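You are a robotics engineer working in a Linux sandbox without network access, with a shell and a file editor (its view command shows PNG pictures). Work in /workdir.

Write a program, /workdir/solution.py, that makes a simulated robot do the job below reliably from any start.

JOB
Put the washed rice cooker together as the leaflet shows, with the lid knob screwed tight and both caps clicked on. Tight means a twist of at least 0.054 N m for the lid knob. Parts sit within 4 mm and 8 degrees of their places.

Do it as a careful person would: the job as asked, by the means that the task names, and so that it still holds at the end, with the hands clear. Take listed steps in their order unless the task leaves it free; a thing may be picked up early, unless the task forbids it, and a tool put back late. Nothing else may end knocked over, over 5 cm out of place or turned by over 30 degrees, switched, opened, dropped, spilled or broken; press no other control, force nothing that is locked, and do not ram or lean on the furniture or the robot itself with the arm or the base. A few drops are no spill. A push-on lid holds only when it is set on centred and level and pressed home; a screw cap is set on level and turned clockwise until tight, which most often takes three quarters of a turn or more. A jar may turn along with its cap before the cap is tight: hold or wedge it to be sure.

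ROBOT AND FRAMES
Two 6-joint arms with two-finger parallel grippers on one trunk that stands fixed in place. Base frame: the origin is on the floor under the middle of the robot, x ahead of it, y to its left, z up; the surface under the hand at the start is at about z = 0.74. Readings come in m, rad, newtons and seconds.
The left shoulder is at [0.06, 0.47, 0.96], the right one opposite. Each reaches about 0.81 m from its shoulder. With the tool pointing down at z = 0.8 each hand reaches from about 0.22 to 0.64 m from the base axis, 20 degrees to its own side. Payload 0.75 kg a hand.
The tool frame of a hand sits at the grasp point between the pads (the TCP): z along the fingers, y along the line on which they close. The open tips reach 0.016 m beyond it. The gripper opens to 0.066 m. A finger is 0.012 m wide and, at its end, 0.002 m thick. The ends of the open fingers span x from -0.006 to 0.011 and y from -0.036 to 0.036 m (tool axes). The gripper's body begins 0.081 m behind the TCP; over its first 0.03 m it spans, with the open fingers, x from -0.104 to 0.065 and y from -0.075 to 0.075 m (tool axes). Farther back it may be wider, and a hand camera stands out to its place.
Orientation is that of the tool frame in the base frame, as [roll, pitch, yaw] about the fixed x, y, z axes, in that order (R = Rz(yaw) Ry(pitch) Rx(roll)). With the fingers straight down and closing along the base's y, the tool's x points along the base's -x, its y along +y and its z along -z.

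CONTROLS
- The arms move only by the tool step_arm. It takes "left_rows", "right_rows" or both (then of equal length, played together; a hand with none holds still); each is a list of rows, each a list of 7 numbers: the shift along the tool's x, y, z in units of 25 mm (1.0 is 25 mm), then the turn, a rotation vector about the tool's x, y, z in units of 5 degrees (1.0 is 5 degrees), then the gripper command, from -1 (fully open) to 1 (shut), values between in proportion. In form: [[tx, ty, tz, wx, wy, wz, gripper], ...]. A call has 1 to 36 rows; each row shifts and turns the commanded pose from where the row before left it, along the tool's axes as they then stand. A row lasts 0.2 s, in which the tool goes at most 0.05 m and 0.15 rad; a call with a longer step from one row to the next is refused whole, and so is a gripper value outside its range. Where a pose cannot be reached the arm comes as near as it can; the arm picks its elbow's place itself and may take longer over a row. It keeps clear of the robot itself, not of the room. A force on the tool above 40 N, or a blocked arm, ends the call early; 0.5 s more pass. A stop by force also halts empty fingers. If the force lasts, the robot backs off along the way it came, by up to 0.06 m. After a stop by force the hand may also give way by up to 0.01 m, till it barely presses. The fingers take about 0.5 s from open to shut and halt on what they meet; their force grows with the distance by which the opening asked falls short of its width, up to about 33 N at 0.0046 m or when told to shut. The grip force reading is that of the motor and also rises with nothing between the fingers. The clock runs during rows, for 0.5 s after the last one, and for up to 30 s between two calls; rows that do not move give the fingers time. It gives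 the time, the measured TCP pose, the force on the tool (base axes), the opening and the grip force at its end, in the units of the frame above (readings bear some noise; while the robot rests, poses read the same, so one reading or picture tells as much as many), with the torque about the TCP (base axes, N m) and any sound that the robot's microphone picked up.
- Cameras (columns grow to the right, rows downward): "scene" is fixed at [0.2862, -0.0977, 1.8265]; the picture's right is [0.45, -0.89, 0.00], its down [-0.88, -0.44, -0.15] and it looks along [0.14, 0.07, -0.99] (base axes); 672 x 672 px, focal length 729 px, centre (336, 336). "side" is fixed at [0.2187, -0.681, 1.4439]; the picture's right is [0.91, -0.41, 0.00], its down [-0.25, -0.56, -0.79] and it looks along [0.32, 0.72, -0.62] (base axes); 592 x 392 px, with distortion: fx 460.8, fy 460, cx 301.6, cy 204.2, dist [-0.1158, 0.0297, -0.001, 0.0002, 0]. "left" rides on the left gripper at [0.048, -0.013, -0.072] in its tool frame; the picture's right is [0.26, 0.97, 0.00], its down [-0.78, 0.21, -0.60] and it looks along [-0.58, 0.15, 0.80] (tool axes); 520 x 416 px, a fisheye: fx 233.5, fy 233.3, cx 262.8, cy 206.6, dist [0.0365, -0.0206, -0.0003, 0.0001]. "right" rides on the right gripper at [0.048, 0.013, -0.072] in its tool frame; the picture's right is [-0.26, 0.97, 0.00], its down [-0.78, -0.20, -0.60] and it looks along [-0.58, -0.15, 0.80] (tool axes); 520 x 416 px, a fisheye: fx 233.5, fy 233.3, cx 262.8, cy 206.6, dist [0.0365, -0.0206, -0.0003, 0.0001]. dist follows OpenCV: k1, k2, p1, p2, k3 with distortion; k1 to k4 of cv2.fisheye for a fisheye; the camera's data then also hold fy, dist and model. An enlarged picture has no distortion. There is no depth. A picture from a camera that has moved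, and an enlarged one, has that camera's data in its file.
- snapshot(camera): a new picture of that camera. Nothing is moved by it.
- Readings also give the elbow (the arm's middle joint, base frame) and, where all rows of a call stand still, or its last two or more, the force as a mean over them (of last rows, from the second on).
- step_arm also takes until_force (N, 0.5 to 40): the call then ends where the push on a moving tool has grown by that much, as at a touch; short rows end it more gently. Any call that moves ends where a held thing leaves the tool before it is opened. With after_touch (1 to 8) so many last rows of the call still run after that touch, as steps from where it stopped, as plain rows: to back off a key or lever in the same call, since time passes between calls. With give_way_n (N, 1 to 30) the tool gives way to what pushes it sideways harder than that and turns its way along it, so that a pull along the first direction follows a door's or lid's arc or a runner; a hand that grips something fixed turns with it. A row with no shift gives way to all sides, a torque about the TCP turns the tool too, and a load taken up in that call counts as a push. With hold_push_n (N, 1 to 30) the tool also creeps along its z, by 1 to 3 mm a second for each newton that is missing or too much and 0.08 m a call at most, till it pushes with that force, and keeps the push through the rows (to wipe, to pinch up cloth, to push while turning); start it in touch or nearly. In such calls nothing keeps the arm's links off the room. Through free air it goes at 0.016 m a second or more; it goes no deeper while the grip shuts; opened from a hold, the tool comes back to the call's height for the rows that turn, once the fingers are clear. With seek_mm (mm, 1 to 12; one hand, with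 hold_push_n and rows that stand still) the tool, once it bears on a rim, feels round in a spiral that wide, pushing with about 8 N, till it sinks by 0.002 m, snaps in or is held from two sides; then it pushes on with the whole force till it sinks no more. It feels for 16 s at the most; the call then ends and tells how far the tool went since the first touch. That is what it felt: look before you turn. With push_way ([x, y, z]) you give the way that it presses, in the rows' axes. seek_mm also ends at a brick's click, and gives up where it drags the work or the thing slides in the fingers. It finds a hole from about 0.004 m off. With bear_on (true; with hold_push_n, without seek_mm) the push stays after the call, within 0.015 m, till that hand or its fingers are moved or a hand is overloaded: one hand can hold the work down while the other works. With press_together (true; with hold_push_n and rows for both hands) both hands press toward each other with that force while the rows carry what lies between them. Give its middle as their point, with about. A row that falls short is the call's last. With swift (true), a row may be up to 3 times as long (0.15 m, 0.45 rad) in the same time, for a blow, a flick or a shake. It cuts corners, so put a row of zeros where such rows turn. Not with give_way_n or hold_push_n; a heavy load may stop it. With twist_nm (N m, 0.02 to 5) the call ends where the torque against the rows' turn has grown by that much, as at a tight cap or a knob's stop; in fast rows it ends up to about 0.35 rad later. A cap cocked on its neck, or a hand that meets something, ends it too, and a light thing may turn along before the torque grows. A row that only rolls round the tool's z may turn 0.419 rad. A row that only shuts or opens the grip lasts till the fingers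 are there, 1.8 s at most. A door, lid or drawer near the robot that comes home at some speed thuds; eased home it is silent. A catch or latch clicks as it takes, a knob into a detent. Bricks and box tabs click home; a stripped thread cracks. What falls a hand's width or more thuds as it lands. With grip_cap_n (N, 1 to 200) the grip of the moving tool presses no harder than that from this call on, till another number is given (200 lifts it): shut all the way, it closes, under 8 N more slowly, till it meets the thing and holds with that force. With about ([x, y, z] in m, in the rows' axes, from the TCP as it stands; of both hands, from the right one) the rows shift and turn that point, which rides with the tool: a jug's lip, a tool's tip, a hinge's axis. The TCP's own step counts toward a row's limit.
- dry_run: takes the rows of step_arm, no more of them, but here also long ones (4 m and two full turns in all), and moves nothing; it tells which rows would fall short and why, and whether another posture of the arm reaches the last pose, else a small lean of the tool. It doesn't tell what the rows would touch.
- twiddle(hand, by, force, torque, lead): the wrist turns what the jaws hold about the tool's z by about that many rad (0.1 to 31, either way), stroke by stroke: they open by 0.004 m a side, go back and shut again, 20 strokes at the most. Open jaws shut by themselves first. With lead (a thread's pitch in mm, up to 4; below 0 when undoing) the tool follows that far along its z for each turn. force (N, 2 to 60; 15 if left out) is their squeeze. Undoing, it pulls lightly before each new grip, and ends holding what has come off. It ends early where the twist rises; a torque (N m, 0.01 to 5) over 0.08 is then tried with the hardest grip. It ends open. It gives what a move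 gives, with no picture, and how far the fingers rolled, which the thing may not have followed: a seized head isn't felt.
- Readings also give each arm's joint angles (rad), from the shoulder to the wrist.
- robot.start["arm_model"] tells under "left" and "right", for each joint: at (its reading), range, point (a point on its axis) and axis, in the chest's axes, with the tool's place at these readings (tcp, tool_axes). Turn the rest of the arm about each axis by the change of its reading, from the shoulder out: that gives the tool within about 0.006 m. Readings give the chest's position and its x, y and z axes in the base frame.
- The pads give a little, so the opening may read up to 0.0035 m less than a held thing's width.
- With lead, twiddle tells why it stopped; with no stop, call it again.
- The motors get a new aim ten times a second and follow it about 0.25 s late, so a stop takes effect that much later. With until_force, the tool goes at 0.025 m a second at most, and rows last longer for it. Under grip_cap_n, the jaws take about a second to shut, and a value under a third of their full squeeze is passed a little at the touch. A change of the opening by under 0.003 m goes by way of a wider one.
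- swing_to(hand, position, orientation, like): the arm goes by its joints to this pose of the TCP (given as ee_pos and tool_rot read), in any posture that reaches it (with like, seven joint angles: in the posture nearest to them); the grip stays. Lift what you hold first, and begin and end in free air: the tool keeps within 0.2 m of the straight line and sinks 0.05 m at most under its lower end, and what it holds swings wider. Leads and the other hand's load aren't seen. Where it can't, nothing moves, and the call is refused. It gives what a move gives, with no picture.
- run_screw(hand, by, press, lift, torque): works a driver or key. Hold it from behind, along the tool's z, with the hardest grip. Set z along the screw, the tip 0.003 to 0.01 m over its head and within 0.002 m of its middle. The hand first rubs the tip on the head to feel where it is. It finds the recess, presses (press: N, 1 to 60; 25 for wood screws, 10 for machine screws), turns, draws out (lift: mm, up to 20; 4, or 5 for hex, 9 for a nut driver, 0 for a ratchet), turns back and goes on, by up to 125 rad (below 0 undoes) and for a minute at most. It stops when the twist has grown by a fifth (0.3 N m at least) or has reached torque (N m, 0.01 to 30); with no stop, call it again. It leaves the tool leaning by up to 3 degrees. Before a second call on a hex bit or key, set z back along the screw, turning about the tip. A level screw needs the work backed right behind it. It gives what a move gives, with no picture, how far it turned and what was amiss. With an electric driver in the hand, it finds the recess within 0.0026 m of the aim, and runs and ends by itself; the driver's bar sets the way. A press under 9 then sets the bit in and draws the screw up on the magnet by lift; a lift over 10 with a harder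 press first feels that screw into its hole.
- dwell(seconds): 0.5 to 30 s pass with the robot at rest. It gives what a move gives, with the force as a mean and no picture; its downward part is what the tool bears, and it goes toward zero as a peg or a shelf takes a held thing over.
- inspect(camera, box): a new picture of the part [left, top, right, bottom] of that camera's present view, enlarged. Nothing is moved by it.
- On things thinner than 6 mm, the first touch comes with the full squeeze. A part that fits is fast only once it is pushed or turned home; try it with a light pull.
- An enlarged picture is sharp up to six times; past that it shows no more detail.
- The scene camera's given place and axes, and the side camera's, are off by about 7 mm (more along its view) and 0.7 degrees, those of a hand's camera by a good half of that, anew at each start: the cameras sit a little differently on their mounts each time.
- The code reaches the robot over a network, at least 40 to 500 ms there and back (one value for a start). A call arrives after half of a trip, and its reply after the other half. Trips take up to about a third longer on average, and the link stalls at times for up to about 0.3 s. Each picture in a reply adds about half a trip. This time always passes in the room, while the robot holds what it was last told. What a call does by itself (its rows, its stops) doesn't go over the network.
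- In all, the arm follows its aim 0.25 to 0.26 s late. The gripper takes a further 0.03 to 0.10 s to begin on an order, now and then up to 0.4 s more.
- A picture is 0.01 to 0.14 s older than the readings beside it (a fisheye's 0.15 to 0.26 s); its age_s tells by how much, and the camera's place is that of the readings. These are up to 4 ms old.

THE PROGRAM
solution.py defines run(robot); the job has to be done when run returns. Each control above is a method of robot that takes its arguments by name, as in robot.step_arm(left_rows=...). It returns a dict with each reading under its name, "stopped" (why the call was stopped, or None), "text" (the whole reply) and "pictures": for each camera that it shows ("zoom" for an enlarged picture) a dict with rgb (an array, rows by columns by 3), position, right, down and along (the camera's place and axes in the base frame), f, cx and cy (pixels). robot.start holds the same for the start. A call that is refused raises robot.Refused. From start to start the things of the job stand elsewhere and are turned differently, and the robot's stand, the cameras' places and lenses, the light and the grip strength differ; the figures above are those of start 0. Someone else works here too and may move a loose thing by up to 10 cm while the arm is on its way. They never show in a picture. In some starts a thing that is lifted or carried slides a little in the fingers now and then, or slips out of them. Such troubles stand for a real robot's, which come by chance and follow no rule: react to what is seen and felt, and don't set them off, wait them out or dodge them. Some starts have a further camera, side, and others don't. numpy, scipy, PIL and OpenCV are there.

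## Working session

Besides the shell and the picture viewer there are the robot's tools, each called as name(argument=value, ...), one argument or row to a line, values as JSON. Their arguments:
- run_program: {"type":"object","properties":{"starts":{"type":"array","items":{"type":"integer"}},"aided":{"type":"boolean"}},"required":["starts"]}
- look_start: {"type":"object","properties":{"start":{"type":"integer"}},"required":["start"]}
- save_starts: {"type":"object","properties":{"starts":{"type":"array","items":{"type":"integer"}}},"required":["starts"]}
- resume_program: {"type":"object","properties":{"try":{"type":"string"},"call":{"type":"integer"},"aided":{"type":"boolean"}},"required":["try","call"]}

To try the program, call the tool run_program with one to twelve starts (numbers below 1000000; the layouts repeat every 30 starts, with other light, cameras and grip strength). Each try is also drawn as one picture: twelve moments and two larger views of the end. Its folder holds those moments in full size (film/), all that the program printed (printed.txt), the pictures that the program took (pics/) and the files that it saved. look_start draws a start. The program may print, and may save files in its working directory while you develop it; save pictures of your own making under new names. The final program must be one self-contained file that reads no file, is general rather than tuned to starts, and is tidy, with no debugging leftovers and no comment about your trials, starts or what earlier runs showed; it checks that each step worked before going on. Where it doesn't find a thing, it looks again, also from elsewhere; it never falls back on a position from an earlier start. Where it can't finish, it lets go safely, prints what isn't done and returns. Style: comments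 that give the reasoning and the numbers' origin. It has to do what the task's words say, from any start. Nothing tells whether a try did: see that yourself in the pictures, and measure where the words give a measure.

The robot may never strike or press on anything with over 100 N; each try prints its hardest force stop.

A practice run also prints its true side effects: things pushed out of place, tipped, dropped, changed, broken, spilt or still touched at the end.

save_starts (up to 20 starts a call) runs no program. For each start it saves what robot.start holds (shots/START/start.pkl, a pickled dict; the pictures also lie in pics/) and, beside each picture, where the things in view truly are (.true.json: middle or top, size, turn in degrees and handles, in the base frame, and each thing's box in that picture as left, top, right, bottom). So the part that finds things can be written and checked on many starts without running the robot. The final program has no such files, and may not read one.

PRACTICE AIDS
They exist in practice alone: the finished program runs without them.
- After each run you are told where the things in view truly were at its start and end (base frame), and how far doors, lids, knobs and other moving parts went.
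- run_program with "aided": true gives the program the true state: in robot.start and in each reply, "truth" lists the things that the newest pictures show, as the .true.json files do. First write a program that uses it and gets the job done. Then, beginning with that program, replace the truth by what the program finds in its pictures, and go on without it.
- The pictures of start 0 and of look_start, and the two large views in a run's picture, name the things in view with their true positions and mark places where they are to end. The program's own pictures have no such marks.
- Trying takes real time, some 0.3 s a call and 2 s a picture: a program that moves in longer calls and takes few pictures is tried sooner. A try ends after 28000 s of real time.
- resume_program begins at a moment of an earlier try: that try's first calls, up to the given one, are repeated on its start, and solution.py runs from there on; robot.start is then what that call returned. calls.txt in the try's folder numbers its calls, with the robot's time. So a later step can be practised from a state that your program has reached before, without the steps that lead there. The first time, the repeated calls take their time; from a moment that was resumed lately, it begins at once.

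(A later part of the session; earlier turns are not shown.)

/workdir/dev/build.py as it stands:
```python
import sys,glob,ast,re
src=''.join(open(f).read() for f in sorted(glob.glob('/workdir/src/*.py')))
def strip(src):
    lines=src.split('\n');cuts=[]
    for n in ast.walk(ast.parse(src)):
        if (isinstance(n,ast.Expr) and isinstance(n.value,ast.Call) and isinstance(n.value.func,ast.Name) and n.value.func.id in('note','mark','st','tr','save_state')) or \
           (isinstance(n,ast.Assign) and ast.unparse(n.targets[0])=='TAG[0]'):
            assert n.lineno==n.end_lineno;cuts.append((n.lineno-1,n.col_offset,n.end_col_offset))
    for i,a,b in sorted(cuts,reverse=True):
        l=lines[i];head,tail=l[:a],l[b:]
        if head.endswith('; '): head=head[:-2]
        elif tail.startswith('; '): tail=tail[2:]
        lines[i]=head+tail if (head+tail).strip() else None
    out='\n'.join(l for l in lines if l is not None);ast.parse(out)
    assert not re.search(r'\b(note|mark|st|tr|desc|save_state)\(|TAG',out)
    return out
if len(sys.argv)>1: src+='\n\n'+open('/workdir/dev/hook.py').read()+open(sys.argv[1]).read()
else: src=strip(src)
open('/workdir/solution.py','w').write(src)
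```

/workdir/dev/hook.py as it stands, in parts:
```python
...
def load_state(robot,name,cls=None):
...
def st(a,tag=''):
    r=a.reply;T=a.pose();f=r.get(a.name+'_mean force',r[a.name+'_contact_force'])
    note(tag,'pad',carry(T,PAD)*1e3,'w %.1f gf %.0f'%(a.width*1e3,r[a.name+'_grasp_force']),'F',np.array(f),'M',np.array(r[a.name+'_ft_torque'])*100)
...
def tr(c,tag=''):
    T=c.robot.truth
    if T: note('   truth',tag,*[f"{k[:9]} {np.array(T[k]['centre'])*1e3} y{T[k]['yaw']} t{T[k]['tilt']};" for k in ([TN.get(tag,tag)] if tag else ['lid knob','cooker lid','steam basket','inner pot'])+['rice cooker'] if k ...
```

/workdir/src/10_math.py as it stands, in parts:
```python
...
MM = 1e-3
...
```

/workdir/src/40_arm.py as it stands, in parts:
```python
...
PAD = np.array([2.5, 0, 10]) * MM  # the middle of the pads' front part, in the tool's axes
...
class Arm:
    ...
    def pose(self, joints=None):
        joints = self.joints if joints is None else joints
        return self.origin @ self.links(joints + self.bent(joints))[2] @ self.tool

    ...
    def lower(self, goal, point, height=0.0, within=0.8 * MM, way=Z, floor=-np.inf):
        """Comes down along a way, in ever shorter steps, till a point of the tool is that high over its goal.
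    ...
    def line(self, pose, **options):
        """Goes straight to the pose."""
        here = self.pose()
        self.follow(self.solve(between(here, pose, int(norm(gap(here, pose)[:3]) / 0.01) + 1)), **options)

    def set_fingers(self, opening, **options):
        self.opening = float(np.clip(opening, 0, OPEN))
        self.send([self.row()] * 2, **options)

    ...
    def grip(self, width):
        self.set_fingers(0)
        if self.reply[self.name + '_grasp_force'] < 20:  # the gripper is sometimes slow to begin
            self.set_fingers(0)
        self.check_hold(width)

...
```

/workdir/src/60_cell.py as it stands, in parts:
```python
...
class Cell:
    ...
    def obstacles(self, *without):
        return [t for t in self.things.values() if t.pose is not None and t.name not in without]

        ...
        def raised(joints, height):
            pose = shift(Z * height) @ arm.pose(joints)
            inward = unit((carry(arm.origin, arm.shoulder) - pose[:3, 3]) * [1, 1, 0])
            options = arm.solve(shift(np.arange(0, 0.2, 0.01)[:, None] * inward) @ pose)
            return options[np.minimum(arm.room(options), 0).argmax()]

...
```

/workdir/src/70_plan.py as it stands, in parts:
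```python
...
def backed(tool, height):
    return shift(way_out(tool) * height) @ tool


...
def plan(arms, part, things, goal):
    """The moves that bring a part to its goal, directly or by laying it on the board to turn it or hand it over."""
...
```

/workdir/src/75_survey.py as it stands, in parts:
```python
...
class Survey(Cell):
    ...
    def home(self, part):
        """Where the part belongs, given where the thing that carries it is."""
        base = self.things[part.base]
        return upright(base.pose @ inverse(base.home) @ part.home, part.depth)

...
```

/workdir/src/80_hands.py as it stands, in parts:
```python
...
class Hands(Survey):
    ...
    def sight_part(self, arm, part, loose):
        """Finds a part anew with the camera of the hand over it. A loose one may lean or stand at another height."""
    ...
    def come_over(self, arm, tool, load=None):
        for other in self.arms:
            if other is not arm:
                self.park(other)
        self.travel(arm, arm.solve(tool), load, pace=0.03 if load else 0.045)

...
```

```bash
cd /workdir; grep -il "pull" exp/*.py; ls exp; cat exp/e18.py; cat exp/full.py; cat src/40_arm.py
```

```text
e1.py
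e10.py
e11.py
e12.py
e13.py
e14.py
e15.py
e16.py
e17.py
e18.py
e2.py
e3.py
e4.py
e5.py
e6.py
e7.py
e8.py
e9.py
full.py
import os,glob
def experiment(robot):
    n=os.getcwd().split('start')[-1].split('_')[0]
    src=[f for f in sorted(glob.glob(f'/workdir/runs/04[3-6]_start{n}/s8.pkl'))][-1]
    c=load_state(robot,src);p=c.things['paddle']
    c.check_cooker();c.check(p)
    m=plan(c.arms,p,c.obstacles(p.name),c.home(p))[0];held=c.take(p,m);a=m.arm
    rng=np.random.default_rng(int(n))
    spot=np.array([-0.15,-0.19,0.02])+rng.uniform(-1,1,3)*[0.03,0.03,0]
    for k in range(200):
        T=frame(turns(Z,rng.uniform(-3.14,3.14))@turns(X,0.35),spot)@inverse(held.pose)
        if a.room(a.solve(T))>0.1: break
    c.come_over(a,T,held);c.let_go(a,m.width);c.recover();save_state(c,'flat.pkl')
    note('FIT',c.fit(p,c.find));tr(c,'paddle')
def experiment(robot): _run(robot)


# ---------------------------------------------------------------- arms

# Link lengths from robot.start["arm_model"]: the upper arm is 0.3 m long with a 0.06 m kink.
UPPER_ARM, KINK, FOREARM, HAND = np.hypot(0.3, 0.06), np.arctan2(0.06, 0.3), 0.3, 0.1997
REAL_JOINTS = [0, 1, 3, 4, 5, 6]  # the third of the seven readings is a dummy
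# Friction gives each joint a play: half of the way that its aim must go back before it follows (rad, measured).
# The shoulder also hangs below its aim, by so much for each metre that the elbow, the wrist and the tool
# reach out, and its play grows by a share of that.
PLAY = np.array([2.1, 4.5, 6.0, 3.2, 4.0, 3.4]) * 1e-3
SAG_PER_M, PLAY_PER_SAG = (0.015, 0.0184, 0.0173), 0.72
SHOULDER, ELBOW = np.eye(6)[1:3]
PLAY_SHARE = np.array([0.8, 1, 0.25, 0.25, 0.25, 0.25])  # of the play that a small step makes up for; more overshoots
SHOULDER_STIFFNESS = 230  # N m/rad, from the force readings while pressing
# How far the true arm may be from the read one: joint zeros, sag (shoulder, elbow, wrist), base, tool.
ARM_DOUBT = np.r_[0.03, 0.02, 0.02, 0.07, 0.03, 0.03, 0.02, 0.01, 0.01, np.repeat([0.015, 0.006, 0.002, 0.007], 3)]
OPEN = 0.066
PAD = np.array([2.5, 0, 10]) * MM  # the middle of the pads' front part, in the tool's axes
FINGER_BOX = (150, 90, 380, 320)  # the part of a hand's picture that holds the open fingers


def finger_edges(width):
    """The sharp edges of both fingers that the hand's camera sees, measured in its pictures."""
    shape = Shape()
    lines = [((-2.4, 0, 16), (-22.1, 5.5, -40), 24), ((-2.4, 0, 16), (7.3, 0, 16), 6),
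             ((7.3, 1.9, 16), (14.6, 17.8, -20), 18)]
    for side in (-1, 1):
        for start, end, count in lines:
            start, end = (np.array([start, end]) * MM + Y * width / 2) * [1, side, 1]
            shape.add_edge(np.linspace(start, end, count + 2)[1:-1], unit(end - start), X, X, 0)
    return shape


def finger_screen(width):
    """A little more than what the fingers hide from the hand's camera."""
    tip = [(-3.4, -0.7, 17), (8.3, -0.7, 17), (8.3, 3, 17), (-3.4, 3, 17),
           (-23, 4.7, -40), (-24, 27, -40), (20, 29.5, -40), (22, 4.7, -40)]
    root = [(-17, 3, -22), (19, 3, -22), (19, 21, -22), (31, 5, -38), (31, 29, -38), (32, 6, -52), (32, 30, -52),
            (-29, 5, -52), (-29, 30, -52), (-20, 7, -85), (20, 7, -85), (-20, 30, -85), (20, 30, -85)]
    shape = Shape()
    for side, corners in itertools.product((-1, 1), (tip, root)):
        shape.hull((np.array(corners) + Y * width / MM / 2) * [1, side, 1])
    return shape


class Trouble(Exception):
    """A step went wrong in a way that calls for letting go and a fresh look."""


class Arm:
    """One arm. Joints are as they are read; `pose` and `solve` go between them and where the fingers truly are."""

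    def __init__(self, robot, name):
        self.robot, self.name = robot, name
        self.sign = -1 if name == 'left' else 1
        model = robot.start['arm_model'][name]
        self.shoulder = np.array(robot.start['chest position']) + model['point'][1]
        self.low, self.high = np.array(model['range'])[REAL_JOINTS].T
        self.low[4] = 0.12  # a wrist that stays bent one way never passes its singular pose
        self.low[2] = 0.51  # the straighter the elbow, the more roughly the robot follows a small step
        self.base, self.mount = np.eye(4), np.eye(4)
        self.sightings, self.rest = [], None
        self.set_errors(np.zeros(len(ARM_DOUBT)))
        self.lead = np.zeros(6)  # how far each joint's aim is ahead of it
        self.balked = 0.0  # the way down that the hand was asked and has not gone; it presses by 0.7 N a mm
        self.opening, self.heard = OPEN, ''
        self.take_reading(robot.start)
        self.lens = Lens(robot.start['pictures'][name])
        self.camera = inverse(self.read_pose) @ self.lens.pose

    # -- geometry

    def links(self, joints):
        """The elbow, the wrist and the tool's pose of an arm without errors, in the base frame."""
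        q = np.moveaxis(joints, -1, 0)
        waist = turns(Z, self.sign * q[0])
        elbow = self.shoulder + UPPER_ARM * (waist @ turns(Y, q[1] + KINK))[..., 2]
        fore = waist @ turns(Y, q[1] + q[2])
        wrist = elbow + FOREARM * fore[..., 2]
        hand = fore @ turns(Z, self.sign * q[3]) @ turns(Y, q[4]) @ turns(Z, self.sign * q[5])
        return elbow, wrist, frame(hand, wrist + HAND * hand[..., 2])

    def unfold(self, pose, straightest=KINK):
        """The joints of an arm without errors for a pose in the base frame, or as near to it as that elbow allows."""
        wrist = pose[..., :3, 3] - HAND * pose[..., :3, 2] - self.shoulder
        span = np.minimum(norm(wrist), abs(UPPER_ARM + FOREARM * np.exp(1j * (straightest - KINK))))
        rise = np.arccos(np.clip((UPPER_ARM ** 2 + span ** 2 - FOREARM ** 2) / (2 * UPPER_ARM * span), -1, 1))
        bend = np.arccos(np.clip((span ** 2 - UPPER_ARM ** 2 - FOREARM ** 2) / (2 * UPPER_ARM * FOREARM), -1, 1))
        upper = np.arctan2(norm(wrist[..., :2]), wrist[..., 2]) - rise
        hand = (turns(Z, heading(wrist)) @ turns(Y, upper + bend)).swapaxes(-1, -2) @ pose[..., :3, :3]
        return np.stack([self.sign * heading(wrist), upper - KINK, bend + KINK, self.sign * heading(hand[..., 2]),
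                         tilt(hand), self.sign * np.arctan2(hand[..., 2, 1], -hand[..., 2, 0])], -1)

    def set_errors(self, errors):
        self.errors = errors
        self.origin = nudged(np.eye(4), errors[9:15]) @ self.base
        self.tool = nudged(np.eye(4), errors[15:])

    def bent(self, joints):
        """What each joint truly has more than it reads: its zero's error and its sag under the arm's weight."""
        upper, fore = joints[..., 1] + KINK, joints[..., 1] + joints[..., 2]
        hand = np.sin(fore) * np.cos(joints[..., 4]) + np.cos(fore) * np.sin(joints[..., 4]) * np.cos(joints[..., 3])
        more = np.zeros(joints.shape) + self.errors[:6]
        more[..., 1] += self.errors[6] * (0.5 * np.sin(upper) + 0.3 * np.sin(fore) - 0.5)
        more[..., 2] += self.errors[7] * (np.sin(fore) - 1 + 0.2 * hand)
        more[..., 4] += self.errors[8] * hand
        return more

    def pose(self, joints=None):
        joints = self.joints if joints is None else joints
        return self.origin @ self.links(joints + self.bent(joints))[2] @ self.tool

    def solve(self, poses):
        true = self.unfold(inverse(self.origin) @ poses @ inverse(self.tool), self.low[2] - 0.05 + self.errors[2])
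        return true - self.bent(true - self.bent(true))

    def room(self, joints):
        """How far the joints are from their ends (rad); below zero is out of reach."""
        return np.minimum(joints - self.low, self.high - joints).min(-1) - 0.04

    def learn(self, joints, fit):
        """Takes in a sighting of the fixed things, which showed them at fit.pose instead of at the origin."""
        # The model can't follow the arm more closely than 0.4 mm and 0.1 degrees at the hand.
        seen = inverse(fit.pose) @ self.pose(joints)
        lever = np.eye(6)
        lever[:3, 3:] = np.cross(seen[:3, 3], np.eye(3))
        doubt = lever @ np.linalg.inv(fit.info + np.eye(6)) @ lever.T + np.diag([0.4 * MM] * 3 + [0.1 * DEG] * 3) ** 2
        self.sightings.append((joints, seen, np.linalg.cholesky(np.linalg.inv(doubt)).T))

        def misfit(errors):
            self.set_errors(errors)
            return np.concatenate([errors / ARM_DOUBT] + [w @ gap(s, self.pose(q)) for q, s, w in self.sightings])

        self.set_errors(least_squares(misfit, self.errors, x_scale=ARM_DOUBT, loss='soft_l1', f_scale=2.5).x)

    # -- moves

    def take_reading(self, reply):
        self.reply = reply
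        # The pose is given more finely than the joints are.
        rotation = Rotation.from_euler('xyz', reply[self.name + '_tool_rot']).as_matrix()
        self.read_pose = frame(rotation, reply[self.name + '_ee_pos'])
        self.joints = self.unfold(self.read_pose)
        self.width = reply[self.name + '_width']

    def reaches(self, joints):
        """How far the elbow, the wrist and the tool stand out from the shoulder."""
        elbow, wrist, tool = self.links(joints)
        outward = turns(Z, self.sign * joints[..., 0])[..., 0]
        return np.stack([dot(p - self.shoulder, outward) for p in (elbow, wrist, tool[..., :3, 3])], -1)

    def sag(self, joints):
        return (self.reaches(joints) @ SAG_PER_M)[..., None] * SHOULDER

    def play(self, joints):
        return PLAY + PLAY_PER_SAG * self.sag(joints)

    def strain(self, joints, push):
        """The further lead of the shoulder that presses the hand down by so many newtons."""
        return push * self.reaches(joints)[..., 2:] / SHOULDER_STIFFNESS * SHOULDER

    def row(self, step=np.zeros(6)):
        return [*map(float, step[:3] / 0.025), *map(float, step[3:] / (5 * DEG)), float(1 - 2 * self.opening / OPEN)]

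    def send(self, rows, **options):
        for first in range(0, len(rows), 36):
            self.take_reading(self.robot.step_arm(**{self.name + '_rows': rows[first:first + 36]}, **options))
            self.heard += ' '.join(line for line in self.reply['text'].splitlines() if line.startswith('heard'))
            if self.reply['stopped'] or 'out of reach' in self.reply['text']:
                self.lead = self.sag(self.joints)  # both set the aim to the reading
                raise Trouble(self.reply['stopped'] or 'the arm fell short')

    def follow(self, path, pace=0.045, rest=2, push=0.0, **options):
        """Goes through the joint postures of the path, at most `pace` metres a row, making up for the joints' play."""
        start, self.balked = self.joints, 0.0
        path = np.vstack([start, np.clip(path, self.low - 0.06 * ELBOW, self.high)])
        path = np.vstack([start] + [np.linspace(a, b, int(abs(b - a).max() / 0.02) + 2)[1:]
                                    for a, b in zip(path, path[1:])])
        turned, slacks = start, [np.clip(self.lead / self.play(start), -1, 1)]
        for joints in path[1:]:
            moved = abs(joints - turned) > 3e-4
            slacks.append(np.where(moved, np.sign(joints - turned), slacks[-1]))
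            turned = np.where(moved, joints, turned)
        aims = path + self.play(path) * slacks + self.strain(path, push)
        self.drive(np.vstack([start + self.lead, aims[1:]]), pace, rest, **options)
        play = self.play(self.joints)
        self.lead = np.where(SHOULDER * push, self.lead, np.clip(self.lead, -play, play))
        # A shoulder that has just moved freely is at the end of its play, however wide that is here.
        way, since = slacks[-1][1], np.flatnonzero(np.r_[True, np.array(slacks)[1:, 1] != slacks[-1][1]])[-1]
        asked, went = way * (path[-1, 1] - path[since, 1]), way * (self.joints[1] - path[since, 1])
        if not push and went > max(2e-3, min(0.5 * asked, 0.008)):
            self.lead[1] = way * play[1]

    def drive(self, aims, pace, rest, **options):
        """Leads the joints' aims through these postures, of which the first is the present aim."""
        last, aims = aims[-1], aims - self.sag(aims)
        poses = self.links(aims)[2]
        steps = np.array([gap(a, b) for a, b in zip(poses, poses[1:])])
        cost = np.max([norm(steps[:, :3]) / pace, norm(steps[:, 3:]) / min(0.14, 6 * pace),
                       abs(np.diff(aims, axis=0)).max(1) / 0.2], 0)
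        way = np.r_[0, np.cumsum(cost + 1e-9)]
        # The first and the last row of a long way are half as long, which spares what is carried a jolt.
        sizes = np.ones(int(np.ceil(way[-1]))) if way[-1] < 3 else np.r_[0.5, np.ones(int(way[-1])), 0.5]
        marks = np.r_[0, np.cumsum(sizes)] / sizes.sum() * way[-1]
        poses = self.links(np.column_stack([np.interp(marks, way, column) for column in aims.T]))[2]
        rows = [self.row(gap(np.eye(4), inverse(a) @ b)) for a, b in zip(poses, poses[1:])]
        self.send(rows + [self.row()] * rest, **options)
        self.lead = last - self.joints

    def rates(self, point):
        """The step (see nudged) of a point of the tool for each radian of each joint, as columns."""
        poses = self.pose(self.joints + np.vstack([np.zeros(6), 1e-5 * np.eye(6)])) @ shift(point)
        return np.column_stack([gap(poses[0], pose) for pose in poses[1:]]) / 1e-5

    def miss(self, goal, point):
        return gap(self.pose() @ shift(point), goal @ shift(point))

    def creep(self, miss, point, far=False, push=0.0, gain=1.0):
        """Adds to the joints' aims what makes up a small miss (see nudged) of a point of the tool.

        The shoulder has so much play that it serves only to come down from afar and to press by `push` newtons.
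        The other joints do the rest at the cost of a slight tilt: a degree weighs as much as half a millimetre.
        """
        weights = np.array([1, 1, 0.35] + [0.1 if far else 0.03] * 3)
        rates = weights[:, None] * self.rates(point)
        for free in (1 - SHOULDER * (not far), 1 - SHOULDER):
            damped = np.vstack([rates * free, 0.012 * np.eye(6)])
            change = np.linalg.lstsq(damped, np.r_[weights * miss, np.zeros(6)], rcond=None)[0]
            if change[1] >= 0:
                break
        play = self.play(self.joints)
        lead = np.where(abs(change) > 3e-4, np.sign(change) * play, self.lead)
        if push or change[1] > 3e-4:
            lead[1] = (play + self.strain(self.joints, push))[1]
        else:  # an idle shoulder's aim is drawn back into its play, where the robot's own unrest can't move it
            lead[1] = min(lead[1], play[1] - 0.008)
        step = np.where(SHOULDER, 1, gain) * change + PLAY_SHARE * (lead - self.lead)
        height, asked = carry(self.pose(), point)[2], -gain * miss[2]
        self.drive(self.joints + self.lead + np.outer([0, 1], step), 0.008, 2)
        went = height - carry(self.pose(), point)[2]
        self.lead, self.balked = lead, max(self.balked * (went < 0.4 * abs(asked)) + asked - max(went, 0), 0)

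    def ease(self, point):
        """Takes back the steps down that the hand could not follow, and with them its push."""
        if self.balked > 2 * MM:
            self.creep(np.r_[Z * self.balked, 0, 0, 0], point)

    def lower(self, goal, point, height=0.0, within=0.8 * MM, way=Z, floor=-np.inf):
        """Comes down along a way, in ever shorter steps, till a point of the tool is that high over its goal.

        Every step lands a millimetre or so off by chance, so less is asked after some. A point that gets
        below the height `floor` has slipped into its place, and is left there.
        """
        for count in range(12):
            miss = self.miss(goal, point)
            above, aside, slack = -miss[2] - height, miss[:3] - way * miss[2], max(0.25 + 0.15 * count, 1)
            near = max(abs(above) / (1.5 * MM), norm(aside) / within) < slack and norm(miss[3:]) < 4 * DEG
            if near or -miss[2] < floor:
                break
            if self.balked > 0.012:
                self.ease(point)
                raise Trouble('something is in the way')
            far = above > 4 * MM
            miss[:3] = aside - way * (min(0.6 * above, 0.03) if far else above)
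            self.creep(miss, point, far, gain=0.8)
        return self.miss(goal, point)

    def sink(self, goal, point, free):
        """Goes down till a point of the tool is at its place or rests on something, and gives the height left.

        Below the height `free` nothing is expected before the goal, so the steps are longer there.
        """
        for count in range(24):
            miss = self.miss(goal, point)
            height = -miss[2]
            if height < 1 * MM or self.balked > 6 * MM:
                break
            far = 7 * MM < height < free and self.balked < 4 * MM
            miss[2] = -min(0.6 * height, 0.01) if far else -min(height + 1 * MM, 3.5 * MM)
            if count < 4 and height > free + 3 * MM and norm(miss[:2]) > 1.2 * MM:
                miss[2] = 0  # so far aside it would land on the rim
            self.creep(miss, point, far)
            note('   sink', self.miss(goal, point) * 1e3, 'balk %.1f' % (self.balked * 1e3), 'Fz', self.reply[self.name + '_contact_force'][2])
        self.ease(point)
        return height

    def line(self, pose, **options):
        """Goes straight to the pose."""
        here = self.pose()
        self.follow(self.solve(between(here, pose, int(norm(gap(here, pose)[:3]) / 0.01) + 1)), **options)

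    def set_fingers(self, opening, **options):
        self.opening = float(np.clip(opening, 0, OPEN))
        self.send([self.row()] * 2, **options)

    def check_hold(self, width):
        """The pads give by up to 3.5 mm; empty fingers shut to almost nothing, and press just as hard."""
        apart = max(width - 4.5 * MM, 0.8 * MM) < self.width < width + 2.5 * MM
        if not apart or self.reply[self.name + '_grasp_force'] < 10:
            raise Trouble('the fingers do not hold it')

    def grip(self, width):
        self.set_fingers(0)
        if self.reply[self.name + '_grasp_force'] < 20:  # the gripper is sometimes slow to begin
            self.set_fingers(0)
        self.check_hold(width)

    # -- the hand's camera

    def eye_pose(self, tool=None):
        return (self.pose() if tool is None else tool) @ self.mount @ self.camera

    def view(self, box=None):
        """A picture, placed by the arm's model."""
        if box is None:
            reply = self.robot.snapshot(camera=self.name)
        else:
            reply = self.robot.inspect(camera=self.name, box=[int(b) for b in box])
        view = View(reply['pictures'][self.name if box is None else 'zoom'])
        view.pose, view.tool = self.eye_pose(), self.pose()
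        view.screens = [(finger_screen(self.width), view.tool)]
        return view

    def close_view(self, point=None, radius=None):
        """An enlarged picture of a ball in the world, if it is in view. Without a ball, the whole picture."""
        if point is None:
            return self.view()
        self.lens.pose = self.eye_pose()
        box = self.lens.box_around(point, radius)
        return None if box is None else self.view(box)

    def find_fingers(self):
        """The camera sits a few millimetres off on its mount; the fingers in its pictures tell how."""
        views, shapes = [], []
        for opening in (0.028, OPEN):
            self.set_fingers(opening)
            view = self.view(FINGER_BOX)
            view.pose, view.screens = inverse(self.pose()) @ view.pose, []
            views.append(view)
            shapes.append(finger_edges(self.width))
        spread = [6 * MM] * 3 + [0.4 * DEG] * 3
        starts = [pose for depth in range(-16, 17, 4) for _, pose in
                  slides(views[0], shapes[0], shift(unit(PAD - views[0].eye) * depth * MM), 14 * MM, 2)]
        fit = max((refine(views, shapes, start, spread, (20, 14, 9, 6, 4, 3), np.eye(4)) for start in starts),
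                  key=lambda f: f.score)
        if fit.score > 0.4:
            self.mount = inverse(fit.pose) @ self.mount
        note(self.name, 'fingers', fit.score, gap(np.eye(4), self.mount) * 1e3)
```

```bash
cd /workdir; cat dev/hook.py; cat src/70_plan.py; cat src/50_things.py
```

```text
import pickle,time,sys,traceback,copy
np.set_printoptions(precision=1,suppress=True,linewidth=170)
LOG=[];_T0=time.time();_NOTES=open('notes.txt','w');_CALLS=[0]
def note(*a):
    print('[%d %.0fs]'%(_CALLS[0],time.time()-_T0),*a,file=_NOTES,flush=True)
_view=Arm.view
def _v(self,box=None):
    v=_view(self,box);LOG.append(dict(kind='view',cam=self.name,n=_CALLS[0],rgb=v.rgb,lens={k:getattr(v,k) for k in('size','focal','centre','fisheye','dist','pose')},tool=v.tool,creep=v.tool[:3,3]-self.pose()[:3,3],width=self.width,joints=self.joints,tag=TAG[0]));return v
Arm.view=_v
_sview=Cell.scene_view
def _s(self,*a,**k):
    v=_sview(self,*a,**k)
    if v: LOG.append(dict(kind='view',cam='scene',n=_CALLS[0],rgb=v.rgb,lens={k:getattr(v,k) for k in('size','focal','centre','fisheye','dist','pose')},tag=TAG[0]))
    return v
Cell.scene_view=_s
TAG=['']
class Spy:
    def __init__(s,r): s.r=r;s.start=r.start;s.Refused=r.Refused;s.truth={t['name']:t for t in r.start.get('truth',[])}
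    def __getattr__(s,k):
        def f(**a):
            _CALLS[0]+=1;r=getattr(s.r,k)(**a)
            for t in r.get('truth') or []: s.truth[t['name']]=t
            if k not in('snapshot','inspect'):
                LOG.append(dict(kind=k,n=_CALLS[0],args=a,reply={x:y for x,y in r.items() if x!='pictures'},tag=TAG[0]))
                extra=[l for l in r['text'].split('\n') if not l.startswith(('stops so far','time','left_','right_','chest','left joints','right joints','stops so far'))]
                extra=[l for l in extra if l]
                if extra or r['stopped']: note('   >>',r['stopped'],'|'.join(extra)[:400])
            return r
        return f
def mark(views,shape,pose):
    for v in views:
        for e in LOG[::-1]:
            if e['kind']=='view' and e['rgb'] is v.rgb: e.setdefault('marks',[]).append(v.edges(shape,pose)[2]);break
def save_state(c,name,**more):
    plain=lambda o:{k:v for k,v in o.__dict__.items() if isinstance(v,(np.ndarray,float,int,str,set))or k=='sightings'}
    pickle.dump(dict(objs=[plain(o) for o in [c]+c.arms],things={k:t.pose for k,t in c.things.items()},flat={p.name:p.lies_flat for p in c.parts},start=START[0],more=more),open(name,'wb'))
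    note('SAVED',name,'after call',_CALLS[0])
def load_state(robot,name,cls=None):
    d=pickle.load(open(name,'rb'));now=robot.start;robot.start=START[0]=d['start']
    c=(cls or Job)(robot);robot.start=now
    for o,x in zip([c]+c.arms,d['objs']): o.__dict__.update(x)
    c.scene_lens.pose=c.scene_fix@c.scene_given;c.things.pop('unknown',0)
    c.things['stand']=Thing('stand',stand_shape());c.things['trunk']=Thing('trunk', Shape().block(cuboid(-200, 195, -700, 700, 500, 820), spacing=0))
    for k,p in d['things'].items():
        if k in c.things: c.things[k].pose=p
    if 'stand' not in d['things']: del c.things['stand']
    for a in c.arms: a.take_reading(now)
    for p in c.parts: p.lies_flat=d.get('flat',{}).get(p.name,True)
    for a in c.arms: a.heard=''
    c.more=d['more'];return c
START=[None]
_run=run
def run(robot):
    robot=Spy(robot)
    if 'arm_model' in robot.start and 'scene' in robot.start.get('pictures',{}): pickle.dump(robot.start,open('start.pkl','wb'));START[0]=robot.start
    try: experiment(robot)
    except Exception: note(traceback.format_exc())
    finally: note('end');pickle.dump(LOG,open('log2.pkl','wb'))
TN={'lid':'cooker lid','paddle':'rice paddle'}
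def set_truth(c,robot,parts):
    T=robot.truth;ck=np.r_[np.array(T['rice cooker']['centre'][:2])-[-.015,.011],.75];c.things.pop('unknown',0)
    for part in parts:
        t=T[TN.get(part.name,part.name)]
        R=turns(Z,(t['yaw']+90)*DEG);tl=t['tilt']*DEG
        if t['tilt']==90: R=R@turn((X if part.name=='paddle holder' else Y)*tl)
        elif t['tilt']>5: R=turn(Y*tl*(1 if part.name=='lid' else -1))@R
        part.pose=frame(R,np.array(t['centre'])-ck-R@part.middle);c.things[part.name]=part;part.lies_flat=t['tilt'] in(0,90) and t['centre'][2]<.80
    c.things['stand']=Thing('stand',stand_shape(),shift([-.16,-.276,0]));c.things['trunk']=Thing('trunk', Shape().block(cuboid(-200, 195, -700, 700, 500, 820), spacing=0),c.arms[0].base)
def begin(robot):
    c=Job(robot)
    for a in c.arms: a.follow([a.rest])
    c.find_cooker(.09)
    for a in c.arms:
        c.calibrate(a);c.travel(a,a.rest)
    return c

def st(a,tag=''):
    r=a.reply;T=a.pose();f=r.get(a.name+'_mean force',r[a.name+'_contact_force'])
    note(tag,'pad',carry(T,PAD)*1e3,'w %.1f gf %.0f'%(a.width*1e3,r[a.name+'_grasp_force']),'F',np.array(f),'M',np.array(r[a.name+'_ft_torque'])*100)
def desc(m):
    f=lambda T:'%d@%d'%((np.pi-tilt(T))/DEG,heading(T[:3,2])/DEG)
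    return f"{m.arm.name[0].upper()}w{m.width*1e3:.0f}:{f(m.pick)}>{f(m.drop)}"
def up(T,h): return shift(Z*h)@T

def tr(c,tag=''):
    T=c.robot.truth
    if T: note('   truth',tag,*[f"{k[:9]} {np.array(T[k]['centre'])*1e3} y{T[k]['yaw']} t{T[k]['tilt']};" for k in ([TN.get(tag,tag)] if tag else ['lid knob','cooker lid','steam basket','inner pot'])+['rice cooker'] if k in T])


# ---------------------------------------------------------------- parts and the ways to take them

class Part(Thing):
    """A loose part: where it belongs, how far it slides in there, and the ways to take it.

    `order` is its symmetry about z (24 for a round part). A hold is (point, closing axis, width, cost) in the
    part's axes and mm; the hand may come to it from any side around the closing axis. `rests` are the quarter
    turns that lay it on its other sides, and `proud` is how far above its place it is let go.
    """

    def __init__(self, name, shape, base, home, depth, order, holds, rests=(), proud=0.0):
        super().__init__(name, shape)
        self.base, self.home, self.order = base, shift(np.array(home) * MM), order
        self.depth, self.proud = (depth - proud) * MM, proud * MM
        self.lies_flat = False  # on the board or the table, which fixes its height and tilt
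        self.rests = [np.eye(3)] + [turn(axis * 90 * DEG) for axis in rests]
        self.likes = frame(turns(Z, np.arange(order) * 2 * np.pi / order))  # the turns under which it looks the same
        grasps, widths, costs = [], [], []
        for point, axis, width, cost in holds:
            for way, angle in itertools.product((1, -1), np.arange(-180, 180, 7.5) * DEG):
                along = turns(axis, angle) @ unit(axis * axis[2] - Z)
                axes = np.column_stack([np.cross(way * axis, along), way * axis, along])
                grasp = frame(axes, np.array(point) * MM - axes @ PAD)
                free = [clearance(grasp[None], hand_balls(opening), [self.at(np.eye(4))])[0]
                        for opening in (width * MM, min(width * MM + 0.012, OPEN))]
                margin = (1.5 if 0 < width < 4 else 0.5) * MM  # held by its wall, a box has a finger inside it
                if free[0] > -1.6 * MM and free[1] > margin and (rests or abs(angle) < 92 * DEG):
                    grasps.append(grasp), widths.append(width * MM), costs.append(cost)
        self.grasps = self.likes @ np.array(grasps)[:, None]  # row i holds grasp i at each of those turns
        self.widths, self.costs = np.array(widths), np.array(costs, float)

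    def resting(self, rotation, place):
        """The pose in which it lies, so turned, with its middle over that place."""
        centre = rotation @ self.middle
        return frame(rotation, place - [centre[0], centre[1], (self.shape.skin @ rotation[2]).min()])

    def offset(self, pose, goal):
        """The step (see nudged) from a goal to the pose, or to the nearest one that looks the same."""
        step = min((gap(goal, like) for like in pose @ self.likes), key=lambda s: norm(s[3:]))
        return step * [1, 1, 1, 1, 1, self.order <= 2]

    def shun(self, row):
        """Makes a grasp that has failed, and those much like it, dearer."""
        unlike = norm((self.grasps[:, 0] - self.grasps[row, 0])[:, :3].reshape(-1, 12))
        self.costs += 2 * np.exp(-(unlike / 0.3) ** 2)


STACK = 'inner pot', 'steam basket', 'lid'  # each covers the one before it
STAND_DEPTH = 30 * MM  # of the paddle in its stand


def around(count):
    return turns(Z, np.arange(count) * np.pi / count) @ Y


def make_parts():
    """In the leaflet's order. The pot is held across its wall and flange, and the lid by its stud."""
    return [
        Part('switch cap', switch_cap_shape(), 'cooker', (-96.4, 0, 42.2), 10, 2,
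             [((0, 0, 10.5), Y, 26, 0), ((0, 0, 10.5), X, 15, 0), ((-3, 0, 9.5), Y, 26, 1), ((3, 0, 9.5), Y, 26, 1),
              ((0, -7, 10.5), X, 15, 1), ((0, 7, 10.5), X, 15, 1)], (X, Y, 2 * X), proud=2),
        Part('drip cup', cup_shape(), 'cooker', (0, 100.9, 50), 16, 2,
             [((0, 0, 29), X, 40, 0), ((0, 0, 29), Y, 24, 0), ((-11, 0, 30), Y, 24, 0.5), ((11, 0, 30), Y, 24, 0.5),
              ((0, 10.5, 32), Y, 3, 2), ((-8, 10.5, 32), Y, 3, 2.5), ((8, 10.5, 32), Y, 3, 2.5)], (X, Y, 2 * X)),
        Part('inner pot', pot_shape(), 'cooker', (0, 0, 45), 60, 24, [((0, 61.3, 70), turn(-12 * DEG * X) @ Y, 7, 0)]),
        Part('steam basket', basket_shape(), 'inner pot', (0, 0, 99.3), 24, 24, [((0, 0, 28), Y, 16.2, 0)]),
        Part('lid', lid_shape(), 'steam basket', (0, 0, 120.3), 6, 1,
             [((0, 0, 35.6), axis, 5, 0) for axis in around(12)]),
        Part('lid knob', knob_shape(), 'lid', (0, 0, 147.3), 11, 24, [((0, 0, 14), Y, 32, 0)], (Y, 2 * Y), proud=3),
        Part('vent cap', vent_cap_shape(), 'lid', (37.5, 0, 143.3), 9, 24,
             [((0, 0, 11.5), Y, 19, 0)], (Y, 2 * Y), proud=2),
        Part('paddle holder', holder_shape(), 'cooker', (0, -100.3, 50), 29, 1,
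             [((0, -1, 32), X, 56, 0.5), ((0, 0, 37), Y, 20, 0.5), ((-19, 0, 33), Y, 20, 0.5),
              ((19, 0, 33), Y, 20, 0.5), ((0, -8.5, 36), Y, 3, 2), ((-15, -8.5, 36), Y, 3, 2.5),
              ((15, -8.5, 36), Y, 3, 2.5)], (X, -X, Y, -Y, 2 * X)),
        # The holder droops outward. A paddle that stands near its outer wall leans least.
        Part('paddle', paddle_shape(), 'paddle holder', (0, -101.3, 54), 39, 2,
             [((0, 0, 92), Y, 9, 0), ((0, 0, 92), X, 19, 0.5), ((0, 0, 125), Y, 9, 1.5), ((0, 0, 125), X, 20, 2),
              ((0, 3.5, 92), X, 19, 2), ((0, 3.5, 128), X, 20, 3), ((0, 3.5, 30), X, 46, 3)], (X,)),
    ]


# ---------------------------------------------------------------- planning

# How much wider than a part the fingers open: to take it, where there is room and at the least, and to let it go.
WIDE_GAP, TIGHT_GAP, DROP_GAP = 0.016, 0.007, 0.004
VENT_LIMIT = 4.5  # a dearer move than this is too cramped for the tight fit of the vent cap
MOVE_COST = 6.0  # of laying a part down on the way, against the costs of awkward grasps (about 1 each)


def way_out(tool):
    """The steepest way, per metre of height, on which the fingers pass what lies between them."""
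    way = Z - tool[..., 2, 1:2] * tool[..., :3, 1]
    return way / np.maximum(way[..., 2:], 0.4)


def backed(tool, height):
    return shift(way_out(tool) * height) @ tool


class Choices:
    """What each grasp of a part at one pose costs one arm; infinite where it is out of reach or would hit something."""

    def __init__(self, arm, part, pose, taking, rise):
        self.arm, self.part, self.pose, self.taking, self.rise = arm, part, pose, taking, rise
        self.tools = pose @ part.grasps
        self.cost = np.full(self.tools.shape[:2], np.inf)
        lean = np.pi - tilt(self.tools)
        able = (lean < 95 * DEG) & (abs(self.tools[..., 2, 1]) < 0.8)
        joints = arm.solve(self.tools[able])
        room = np.minimum(arm.room(joints), arm.room(arm.solve(shift(Z * rise) @ self.tools[able])))
        cost = ((lean[able] / (45 * DEG)) ** 2 + (np.maximum(0.4 - room, 0) / 0.25) ** 2 +
                (joints[:, 3] / 1.8) ** 2 + (joints[:, 5] / 2.6) ** 4)
        # Beside the board lie packets and dishes up to 30 mm high, which the hand's body had better keep over.
        palm = carry(self.tools[able], PALM[:, :3])
        lowest = np.where(abs(palm[..., 1]) + PALM[:, 3] > 0.34, palm[..., 2] - PALM[:, 3], 1).min(-1)
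        cost += (np.maximum(0.045 - lowest, 0) / 0.012) ** 2
        self.cost[able] = np.where(room > 0, cost, np.inf)
        self.cost += part.costs[:, None] / 2
        self.checked = np.isinf(self.cost)

    def check(self, row, things):
        """Adds what tight room costs for one row of grasps."""
        todo = ~self.checked[row]
        opening = min(self.part.widths[row] + (TIGHT_GAP if self.taking else DROP_GAP), OPEN)
        poses = np.concatenate([backed(self.tools[row, todo], height) for height in (0, 0.012, self.rise)])
        free = clearance(poses, hand_balls(opening), things, 0.01).reshape(3, -1).min(0)
        self.cost[row, todo] += np.where(free > 0.8 * MM, (np.maximum(6 * MM - free, 0) / (4 * MM)) ** 2, np.inf)
        self.checked[row] = True


class Move:
    """One arm takes a part with one grasp and sets it down."""

    def __init__(self, take, put, row):
        self.arm, self.width, self.row = take.arm, take.part.widths[row], row
        self.cost = take.cost[row].min() + put.cost[row].min()
        self.grasp = take.part.grasps[row, take.cost[row].argmin()]
        self.pick, self.drop = take.tools[row, take.cost[row].argmin()], put.tools[row, put.cost[row].argmin()]
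        self.goal = self.drop @ inverse(self.grasp)


def station(arms, part, pose, rise):
    return [[Choices(arm, part, pose, taking, rise) for taking in (True, False)] for arm in arms]


def cheapest(stations, things, most=3):
    """The cheapest chain of moves from the first station to the last, by way of any others.

    A station is a list of (taking, putting) choices, one pair for each arm. Room is checked only for the
    grasps that the cheapest chain would use, until that chain has none left unchecked.
    """
    costs = np.array([[[c.cost.min(1) for c in pair] for pair in pairs] for pairs in stations])
    while True:
        take, put = (costs[:, :, k].reshape(len(stations), -1) for k in (0, 1))
        reached, steps, best = np.r_[0, np.full(len(stations) - 1, np.inf)], [], (np.inf, 0)
        for count in range(1, most + 1):
            held = reached[:, None] + take
            laid = held.min(0) + put
            steps.append((held.argmin(0), laid.argmin(1)))
            reached = laid.min(1) + MOVE_COST
            best = min(best, (reached[-1], count))
            reached[-1] = np.inf
        if np.isinf(best[0]):
            return []
        chain, end = [], len(stations) - 1
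        for sources, grasps in steps[best[1] - 1::-1]:
            chain.insert(0, (sources[grasps[end]], end, *divmod(grasps[end], costs.shape[-1])))
            end = chain[0][0]
        fresh = [(stop, arm, k, row) for *ends, arm, row in chain for k, stop in enumerate(ends)
                 if not stations[stop][arm][k].checked[row].all()]
        if not fresh:
            return [Move(stations[a][arm][0], stations[b][arm][1], row) for a, b, arm, row in chain]
        for stop, arm, k, row in fresh:
            stations[stop][arm][k].check(row, things)
            costs[stop, arm, k, row] = stations[stop][arm][k].cost[row].min()


def free_spots(part, rests, things, count=5):
    """Places on the board, well apart, with the most room around them and near the middle between the arms."""
    grid = np.array([(x, y, 0) for x in np.arange(-0.21, 0.08, 0.005) for y in np.arange(-0.29, 0.29, 0.01)])
    reach = max(norm((part.shape.skin - part.middle) @ rest[:2].T).max() for rest in rests)
    standing = [t for t in things if t.name not in ('board', 'table')]
    column = np.array([(0, 0, z, 0) for z in (0.004, 0.02, 0.04)])
    free = clearance(shift(grid), column, standing, 0.15) - reach
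    on_board = np.minimum(grid[:, 0] + 0.23, 0.1 - grid[:, 0]).clip(None, 0.31 - abs(grid[:, 1])) > 0.018 + 0.25 * reach
    worth = np.minimum(free, 0.05) - 0.12 * norm(grid[:, :2] - [-0.17, 0])
    worth[~on_board | (free < 7 * MM)] = -np.inf
    spots = []
    while len(spots) < count and np.isfinite(worth.max()):
        spots.append(grid[worth.argmax()])
        worth[norm(grid - spots[-1]) < 0.07] = -np.inf
    return spots


def plan(arms, part, things, goal):
    """The moves that bring a part to its goal, directly or by laying it on the board to turn it or hand it over."""
    first, last = station(arms, part, part.pose, 0.04), station(arms, part, goal, part.depth + 0.01)
    if part.name == 'switch cap':  # a leaning hand's camera tells too roughly how far off its thin blade is
        for _, putting in last:
            putting.cost += ((np.pi - tilt(putting.tools)) / (22 * DEG)) ** 4
    moves = cheapest([first, last], things, most=1)
    if moves and moves[0].cost < MOVE_COST + 2:
        return moves
    yaws = turns(Z, np.arange(24 // part.order) * 15 * DEG)
    rests = [rest for rest in part.rests if rest[2, 2] > -0.9] if tilt(part.pose) > 60 * DEG else part.rests[:1]
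    stops = []
    if part.name == 'paddle':  # it stays upright only in its stand
        rests = part.rests[1:]
        stops += [station(arms, part, raised(t.pose, 2 * MM), STAND_DEPTH + 0.01) for t in things if t.name == 'stand']
    stops += [station(arms, part, part.resting(yaw @ rest, spot), 0.03) for spot in free_spots(part, rests, things)
              for rest in rests for yaw in (yaws if rest[2, 2] > 0.9 else turns(Z, np.arange(12) * 30 * DEG))]
    if part.name == 'lid':  # it sits on the basket at any turn
        stops += [station(arms, part, goal @ frame(yaw), part.depth + 0.01) for yaw in yaws[1:]]
    return cheapest([first] + stops + [last], things)


# ---------------------------------------------------------------- the things
# The world's origin is the middle of the cooker's foot, with x from its switch to its back and z up.
# All sizes (mm) were measured in the cameras' pictures. A part's own axes are those of the world when it is in place.

def cooker_shape():
    shape = Shape().lathe([(0, 0), (72, 0), (80.2, 20), (80.2, 99.1, 0), (78.9, 105, 0), (66.8, 105, 0), (63.9, 102, 0),
                           (63.9, 49.5), (59.7, 49.5, 0), (0, 49.5)], count=128)
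    shape.block(cuboid(-110, -70, -30.3, 30.3, 17.7, 42.2), 2)  # the switch's panel
    shape.block(cuboid(-97.5, -95.3, -7.2, 7.2, 42.2, 52), 0.3, spacing=1)  # the switch's blade
    shape.block(cuboid(-24, 24, 84.8, 117, 46.5, 65.5), 0.4, hollow=cuboid(-21.1, 21.1, 87.8, 114, 50, 65.5))  # tray
    shape.block(cuboid(-14, 14, -95, -76, 41, 50), 0.8)  # the tongue's foot
    tongue = [(-7.9, 50), (7.9, 50), (7.9, 74.1), (5.15, 78.2), (-5.15, 78.2), (-7.9, 74.1)]
    return shape.block([[(x, y, z) for x, z in tongue] for y in (-89.6, -86)], 0.3, spacing=1)


def with_board(shape):
    return shape.block(cuboid(-230, 100, -310, 310, -10, 0), 1, spacing=6)


def switch_cap_shape():
    return Shape().block(cuboid(-7.5, 7.5, -13, 13, 0, 14.6), 0.7, cuboid(-1.75, 1.75, -7.8, 7.8, 0, 10), spacing=0.8)


def cup_shape():
    return Shape().block(cuboid(-20, 20, -12, 12, 0, 38), 0.4, cuboid(-17, 17, -9, 9, 4, 38), spacing=1.2)


def pot_shape():
    return Shape().lathe([(0, 0), (60.3, 0, 1), (60.3, 75), (66, 75, 0), (66, 78, 0), (58.2, 78, 0), (58.2, 3), (0, 3)],
                         count=96)


def basket_shape():
    return Shape().lathe([(0, 0), (56.1, 0, 0), (56.1, 23.7), (66, 23.7, 0), (66, 27, 0), (53.4, 27, 0), (53.4, 4),
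                          (8, 4), (8, 36, 1.5), (0, 36)], count=96)


def lid_shape():
    shape = Shape().lathe([(0, 0), (51.5, 0), (51.5, 6), (67, 6, 0), (67, 10, 0), (53.9, 10, 0), (32, 20), (12.2, 24.5),
                           (12.2, 27, 0.5), (0, 27)], count=96)
    shape.lathe([(2.55, 26), (2.55, 38, 0.8), (0, 38)], count=16)  # the stud
    vent = [(10, 14), (10, 23, 0.5), (5.6, 23), (5.6, 32, 0.3), (3, 32, 0), (3, 27)]
    return shape.lathe(vent, at=(37.5, 0), count=32)


def vent_shape():
    """The lid's vent alone, from the height at which its cap sits."""
    return Shape().lathe([(10, -9), (10, 0, 0.5), (5.6, 0), (5.6, 9, 0.3), (3, 9, 0), (3, 4)], count=32)


def knob_shape():
    return Shape().lathe([(3.3, 14), (3.3, 0, 0), (16, 0, 0.5), (16, 22, 3.3), (0, 22)], count=64)


def vent_cap_shape():
    return Shape().lathe([(6, 10), (6, 0, 0), (9.5, 0, 0.5), (9.5, 14, 1), (0, 14)], count=48)


def holder_shape():
    shape = Shape().block(cuboid(-28, 28, -10, 10, 0, 42), 0.4, cuboid(-25, 25, -7, 7, 4, 42), spacing=1.2)
    return shape.block(cuboid(-11.6, 11.6, 10, 18, 0, 30), 0.4, cuboid(-8.6, 8.6, 10.01, 15, 0, 30), spacing=1.2)


def paddle_shape(stood=False):
    blade, handle = [(17.3, 0), (23, 13.5), (23, 45), (9, 69.5)], [(9, 69.5), (10.5, 139), (8.8, 143.2), (4.5, 145)]
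    shape = stand_shape() if stood else Shape()
    for side in (blade, handle):
        outline = side + [(-x, z) for x, z in side[::-1]]
        shape.block([[(x, y, z + 2 * stood) for x, z in outline] for y in (-4.5, 4.5)], 1.5)
    return shape


def stand_shape():
    return Shape().block(cuboid(-30.3, 30.3, -11.3, 11.3, 0, 32), 0.4, cuboid(-24.5, 24.5, -5.8, 5.8, 2, 32))
```

```bash
cd /workdir; cat > exp/e19.py <<'EOF'
import os,glob
def experiment(robot):
    n=os.getcwd().split('start')[-1].split('_')[0]
    c=load_state(robot,f'/workdir/runs/049_start{n}/s1.pkl');p=c.things['switch cap']
    m=plan(c.arms,p,c.obstacles(p.name),c.home(p))[0];a=m.arm
    a.opening=0.04
    c.come_over(a,backed(m.pick,0.04))
    c.sight_part(a,p,loose=True)
    tool=p.pose@m.grasp
    a.lower(tool,PAD,0.5*MM,within=1.2*MM)
    a.grip(m.width);st(a,'shut')
    robot.snapshot(camera=a.name);tr(c,'switch cap')
    for k in range(4):
        a.line(raised(tool,0.004*(k+1)),pace=0.004);st(a,'pull')
        robot.snapshot(camera=a.name);tr(c,'switch cap')
    a.line(tool,pace=0.004);a.set_fingers(0.04);a.line(raised(tool,0.05))
    robot.snapshot(camera=a.name);tr(c,'switch cap')
EOF
python3 dev/build.py exp/e19.py
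```

```text
(no output)
```

resume_program(
  try="049_start163",
  call=168,
  aided=true,
)

```text
start 163: the program ran to its end; ended at 290 s after 21 calls; force stops 0; side effects: none; picture: runs/050_start163/film.png
truly, at the start (base frame, m): inner pot middle [0.571, 0.265, 0.789], turned -2.0 degrees; steam basket middle [0.419, 0.279, 0.768], turned -90.0 degrees; cooker lid middle [0.669, -0.147, 0.769], turned -77.0 degrees; drip cup middle [0.314, 0.215, 0.759], turned 10.0 degrees; paddle holder middle [0.352, -0.069, 0.771], turned 82.0 degrees; rice paddle middle [0.406, -0.222, 0.824], turned -90.0 degrees; lid knob middle [0.314, -0.14, 0.751], turned -6.0 degrees; vent cap middle [0.319, 0.019, 0.747], turned 54.0 degrees; switch cap middle [0.399, -0.188, 0.757], turned -30.0 degrees; walnut board middle [0.501, 0.054, 0.761], turned -90.0 degrees; rice cooker middle [0.551, 0.065, 0.802], turned -90.0 degrees; tamari flask middle [0.366, -0.355, 0.756], turned -87.0 degrees; mirin flask middle [0.441, -0.355, 0.756], turned -94.0 degrees
truly, at the end (base frame, m): inner pot middle [0.571, 0.265, 0.789], turned -2.0 degrees; steam basket middle [0.419, 0.279, 0.768], turned -90.0 degrees; cooker lid middle [0.669, -0.147, 0.769], turned -77.0 degrees; drip cup middle [0.314, 0.215, 0.759], turned 10.0 degrees; paddle holder middle [0.352, -0.069, 0.771], turned 82.0 degrees; rice paddle middle [0.406, -0.222, 0.824], turned -90.0 degrees; lid knob middle [0.314, -0.14, 0.751], turned -6.0 degrees; vent cap middle [0.319, 0.019, 0.747], turned 54.0 degrees; switch cap middle [0.469, 0.05, 0.806], turned -91.0 degrees; rice cooker middle [0.551, 0.066, 0.802], turned -91.0 degrees; walnut board middle [0.501, 0.054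, 0.761], turned -90.0 degrees; green teacup middle [0.724, 0.189, 0.773], turned -90.0 degrees; tamari flask middle [0.366, -0.355, 0.756], turned -87.0 degrees; brown carton left bottom flap middle [0.386, -0.525, 0.748], turned to 0.0 degrees (shut 90.0, open 0.0); brown carton front bottom flap middle [0.382, -0.555, 0.742], turned to 0.0 degrees (shut 90.0, open 0.0); white cruet middle [0.716, 0.269, 0.778], turned -50.0 degrees
truly, parts that move: brown carton left bottom flap turns from 90 (shut) to 0 (open) degrees: 0 at the start, 0 to 0 on the way, 0 at the end; brown carton front bottom flap turns from 90 (shut) to 0 (open) degrees: 0 at the start, 0 to 0 on the way, 0 at the end; brown carton left wall turns from 90 (shut) to 0 (open) degrees: 2 at the start, 2 to 2 on the way, 2 at the end
```

```bash
cd /workdir; cat runs/050_start163/notes.txt
```

```text
[2 127s] look switch cap 0.7 203 [-0.2  0.7  2.  -1.2  7.3 -2.9]
[8 131s] shut pad [-96.3   0.3  55.3] w 25.4 gf 28 F [ 0.2 -0.9  4. ] M [13.  3.  6.]
[9 131s]    truth switch cap switch ca [469.  54. 803.] y-90.0 t0; rice cook [551.  65. 802.] y-90.0 t0;
[10 134s]    >> None heard: pop
[10 134s] pull pad [-95.3   1.   58.7] w 25.4 gf 28 F [ 3.8 -3.3 -3.6] M [-5. -1.  1.]
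[11 135s]    truth switch cap switch ca [470.  55. 806.] y-91.0 t1; rice cook [551.  66. 802.] y-91.0 t0;
[12 136s] pull pad [-96.7   1.4  62.6] w 25.4 gf 28 F [ 1.8 -1.2 -4.4] M [ -8. -11.  -7.]
[13 137s]    truth switch cap switch ca [468.  55. 809.] y-90.0 t1; rice cook [551.  66. 802.] y-91.0 t0;
[14 138s] pull pad [-96.8   0.1  65.9] w 25.4 gf 28 F [-0.1  0.8 -4.2] M [-18. -12.  -5.]
[15 138s]    truth switch cap switch ca [468.  54. 813.] y-91.0 t0; rice cook [551.  66. 802.] y-91.0 t0;
[16 139s] pull pad [-97.   -0.1  72.1] w 25.6 gf 28 F [-0.9  0.2 -4. ] M [-15. -14.  -4.]
[17 140s]    truth switch cap switch ca [468.  54. 819.] y-90.0 t0; rice cook [551.  66. 802.] y-91.0 t0;
[21 144s]    truth switch cap switch ca [469.  50. 806.] y-91.0 t26; rice cook [551.  66. 802.] y-91.0 t0;
[21 144s] end
```

```bash
cd /workdir; grep -h "heard" runs/0[34]*/notes.txt | sed 's/.*heard/heard/' | sort | uniq -c | sort -rn | head; grep "heard.*pop" runs/0*/notes.txt | cut -c1-150; grep -c "pop" runs/045*/calls.txt; head -5 runs/045_start300/calls.txt
```

```text
     86 heard: snap
      1 heard: thud
runs/050_start163/notes.txt:[10 134s]    >> None heard: pop
runs/045_start300/calls.txt:0
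runs/045_start305/calls.txt:0
runs/045_start308/calls.txt:0
runs/045_start310/calls.txt:0
runs/045_start311/calls.txt:0
runs/045_start315/calls.txt:0
runs/045_start318/calls.txt:0
runs/045_start319/calls.txt:0
runs/045_start321/calls.txt:0
runs/045_start324/calls.txt:0
1 6.3 s step_arm
2 9.1 s step_arm
3 9.2 s snapshot
4 10.2 s inspect
5 15.2 s step_arm
```

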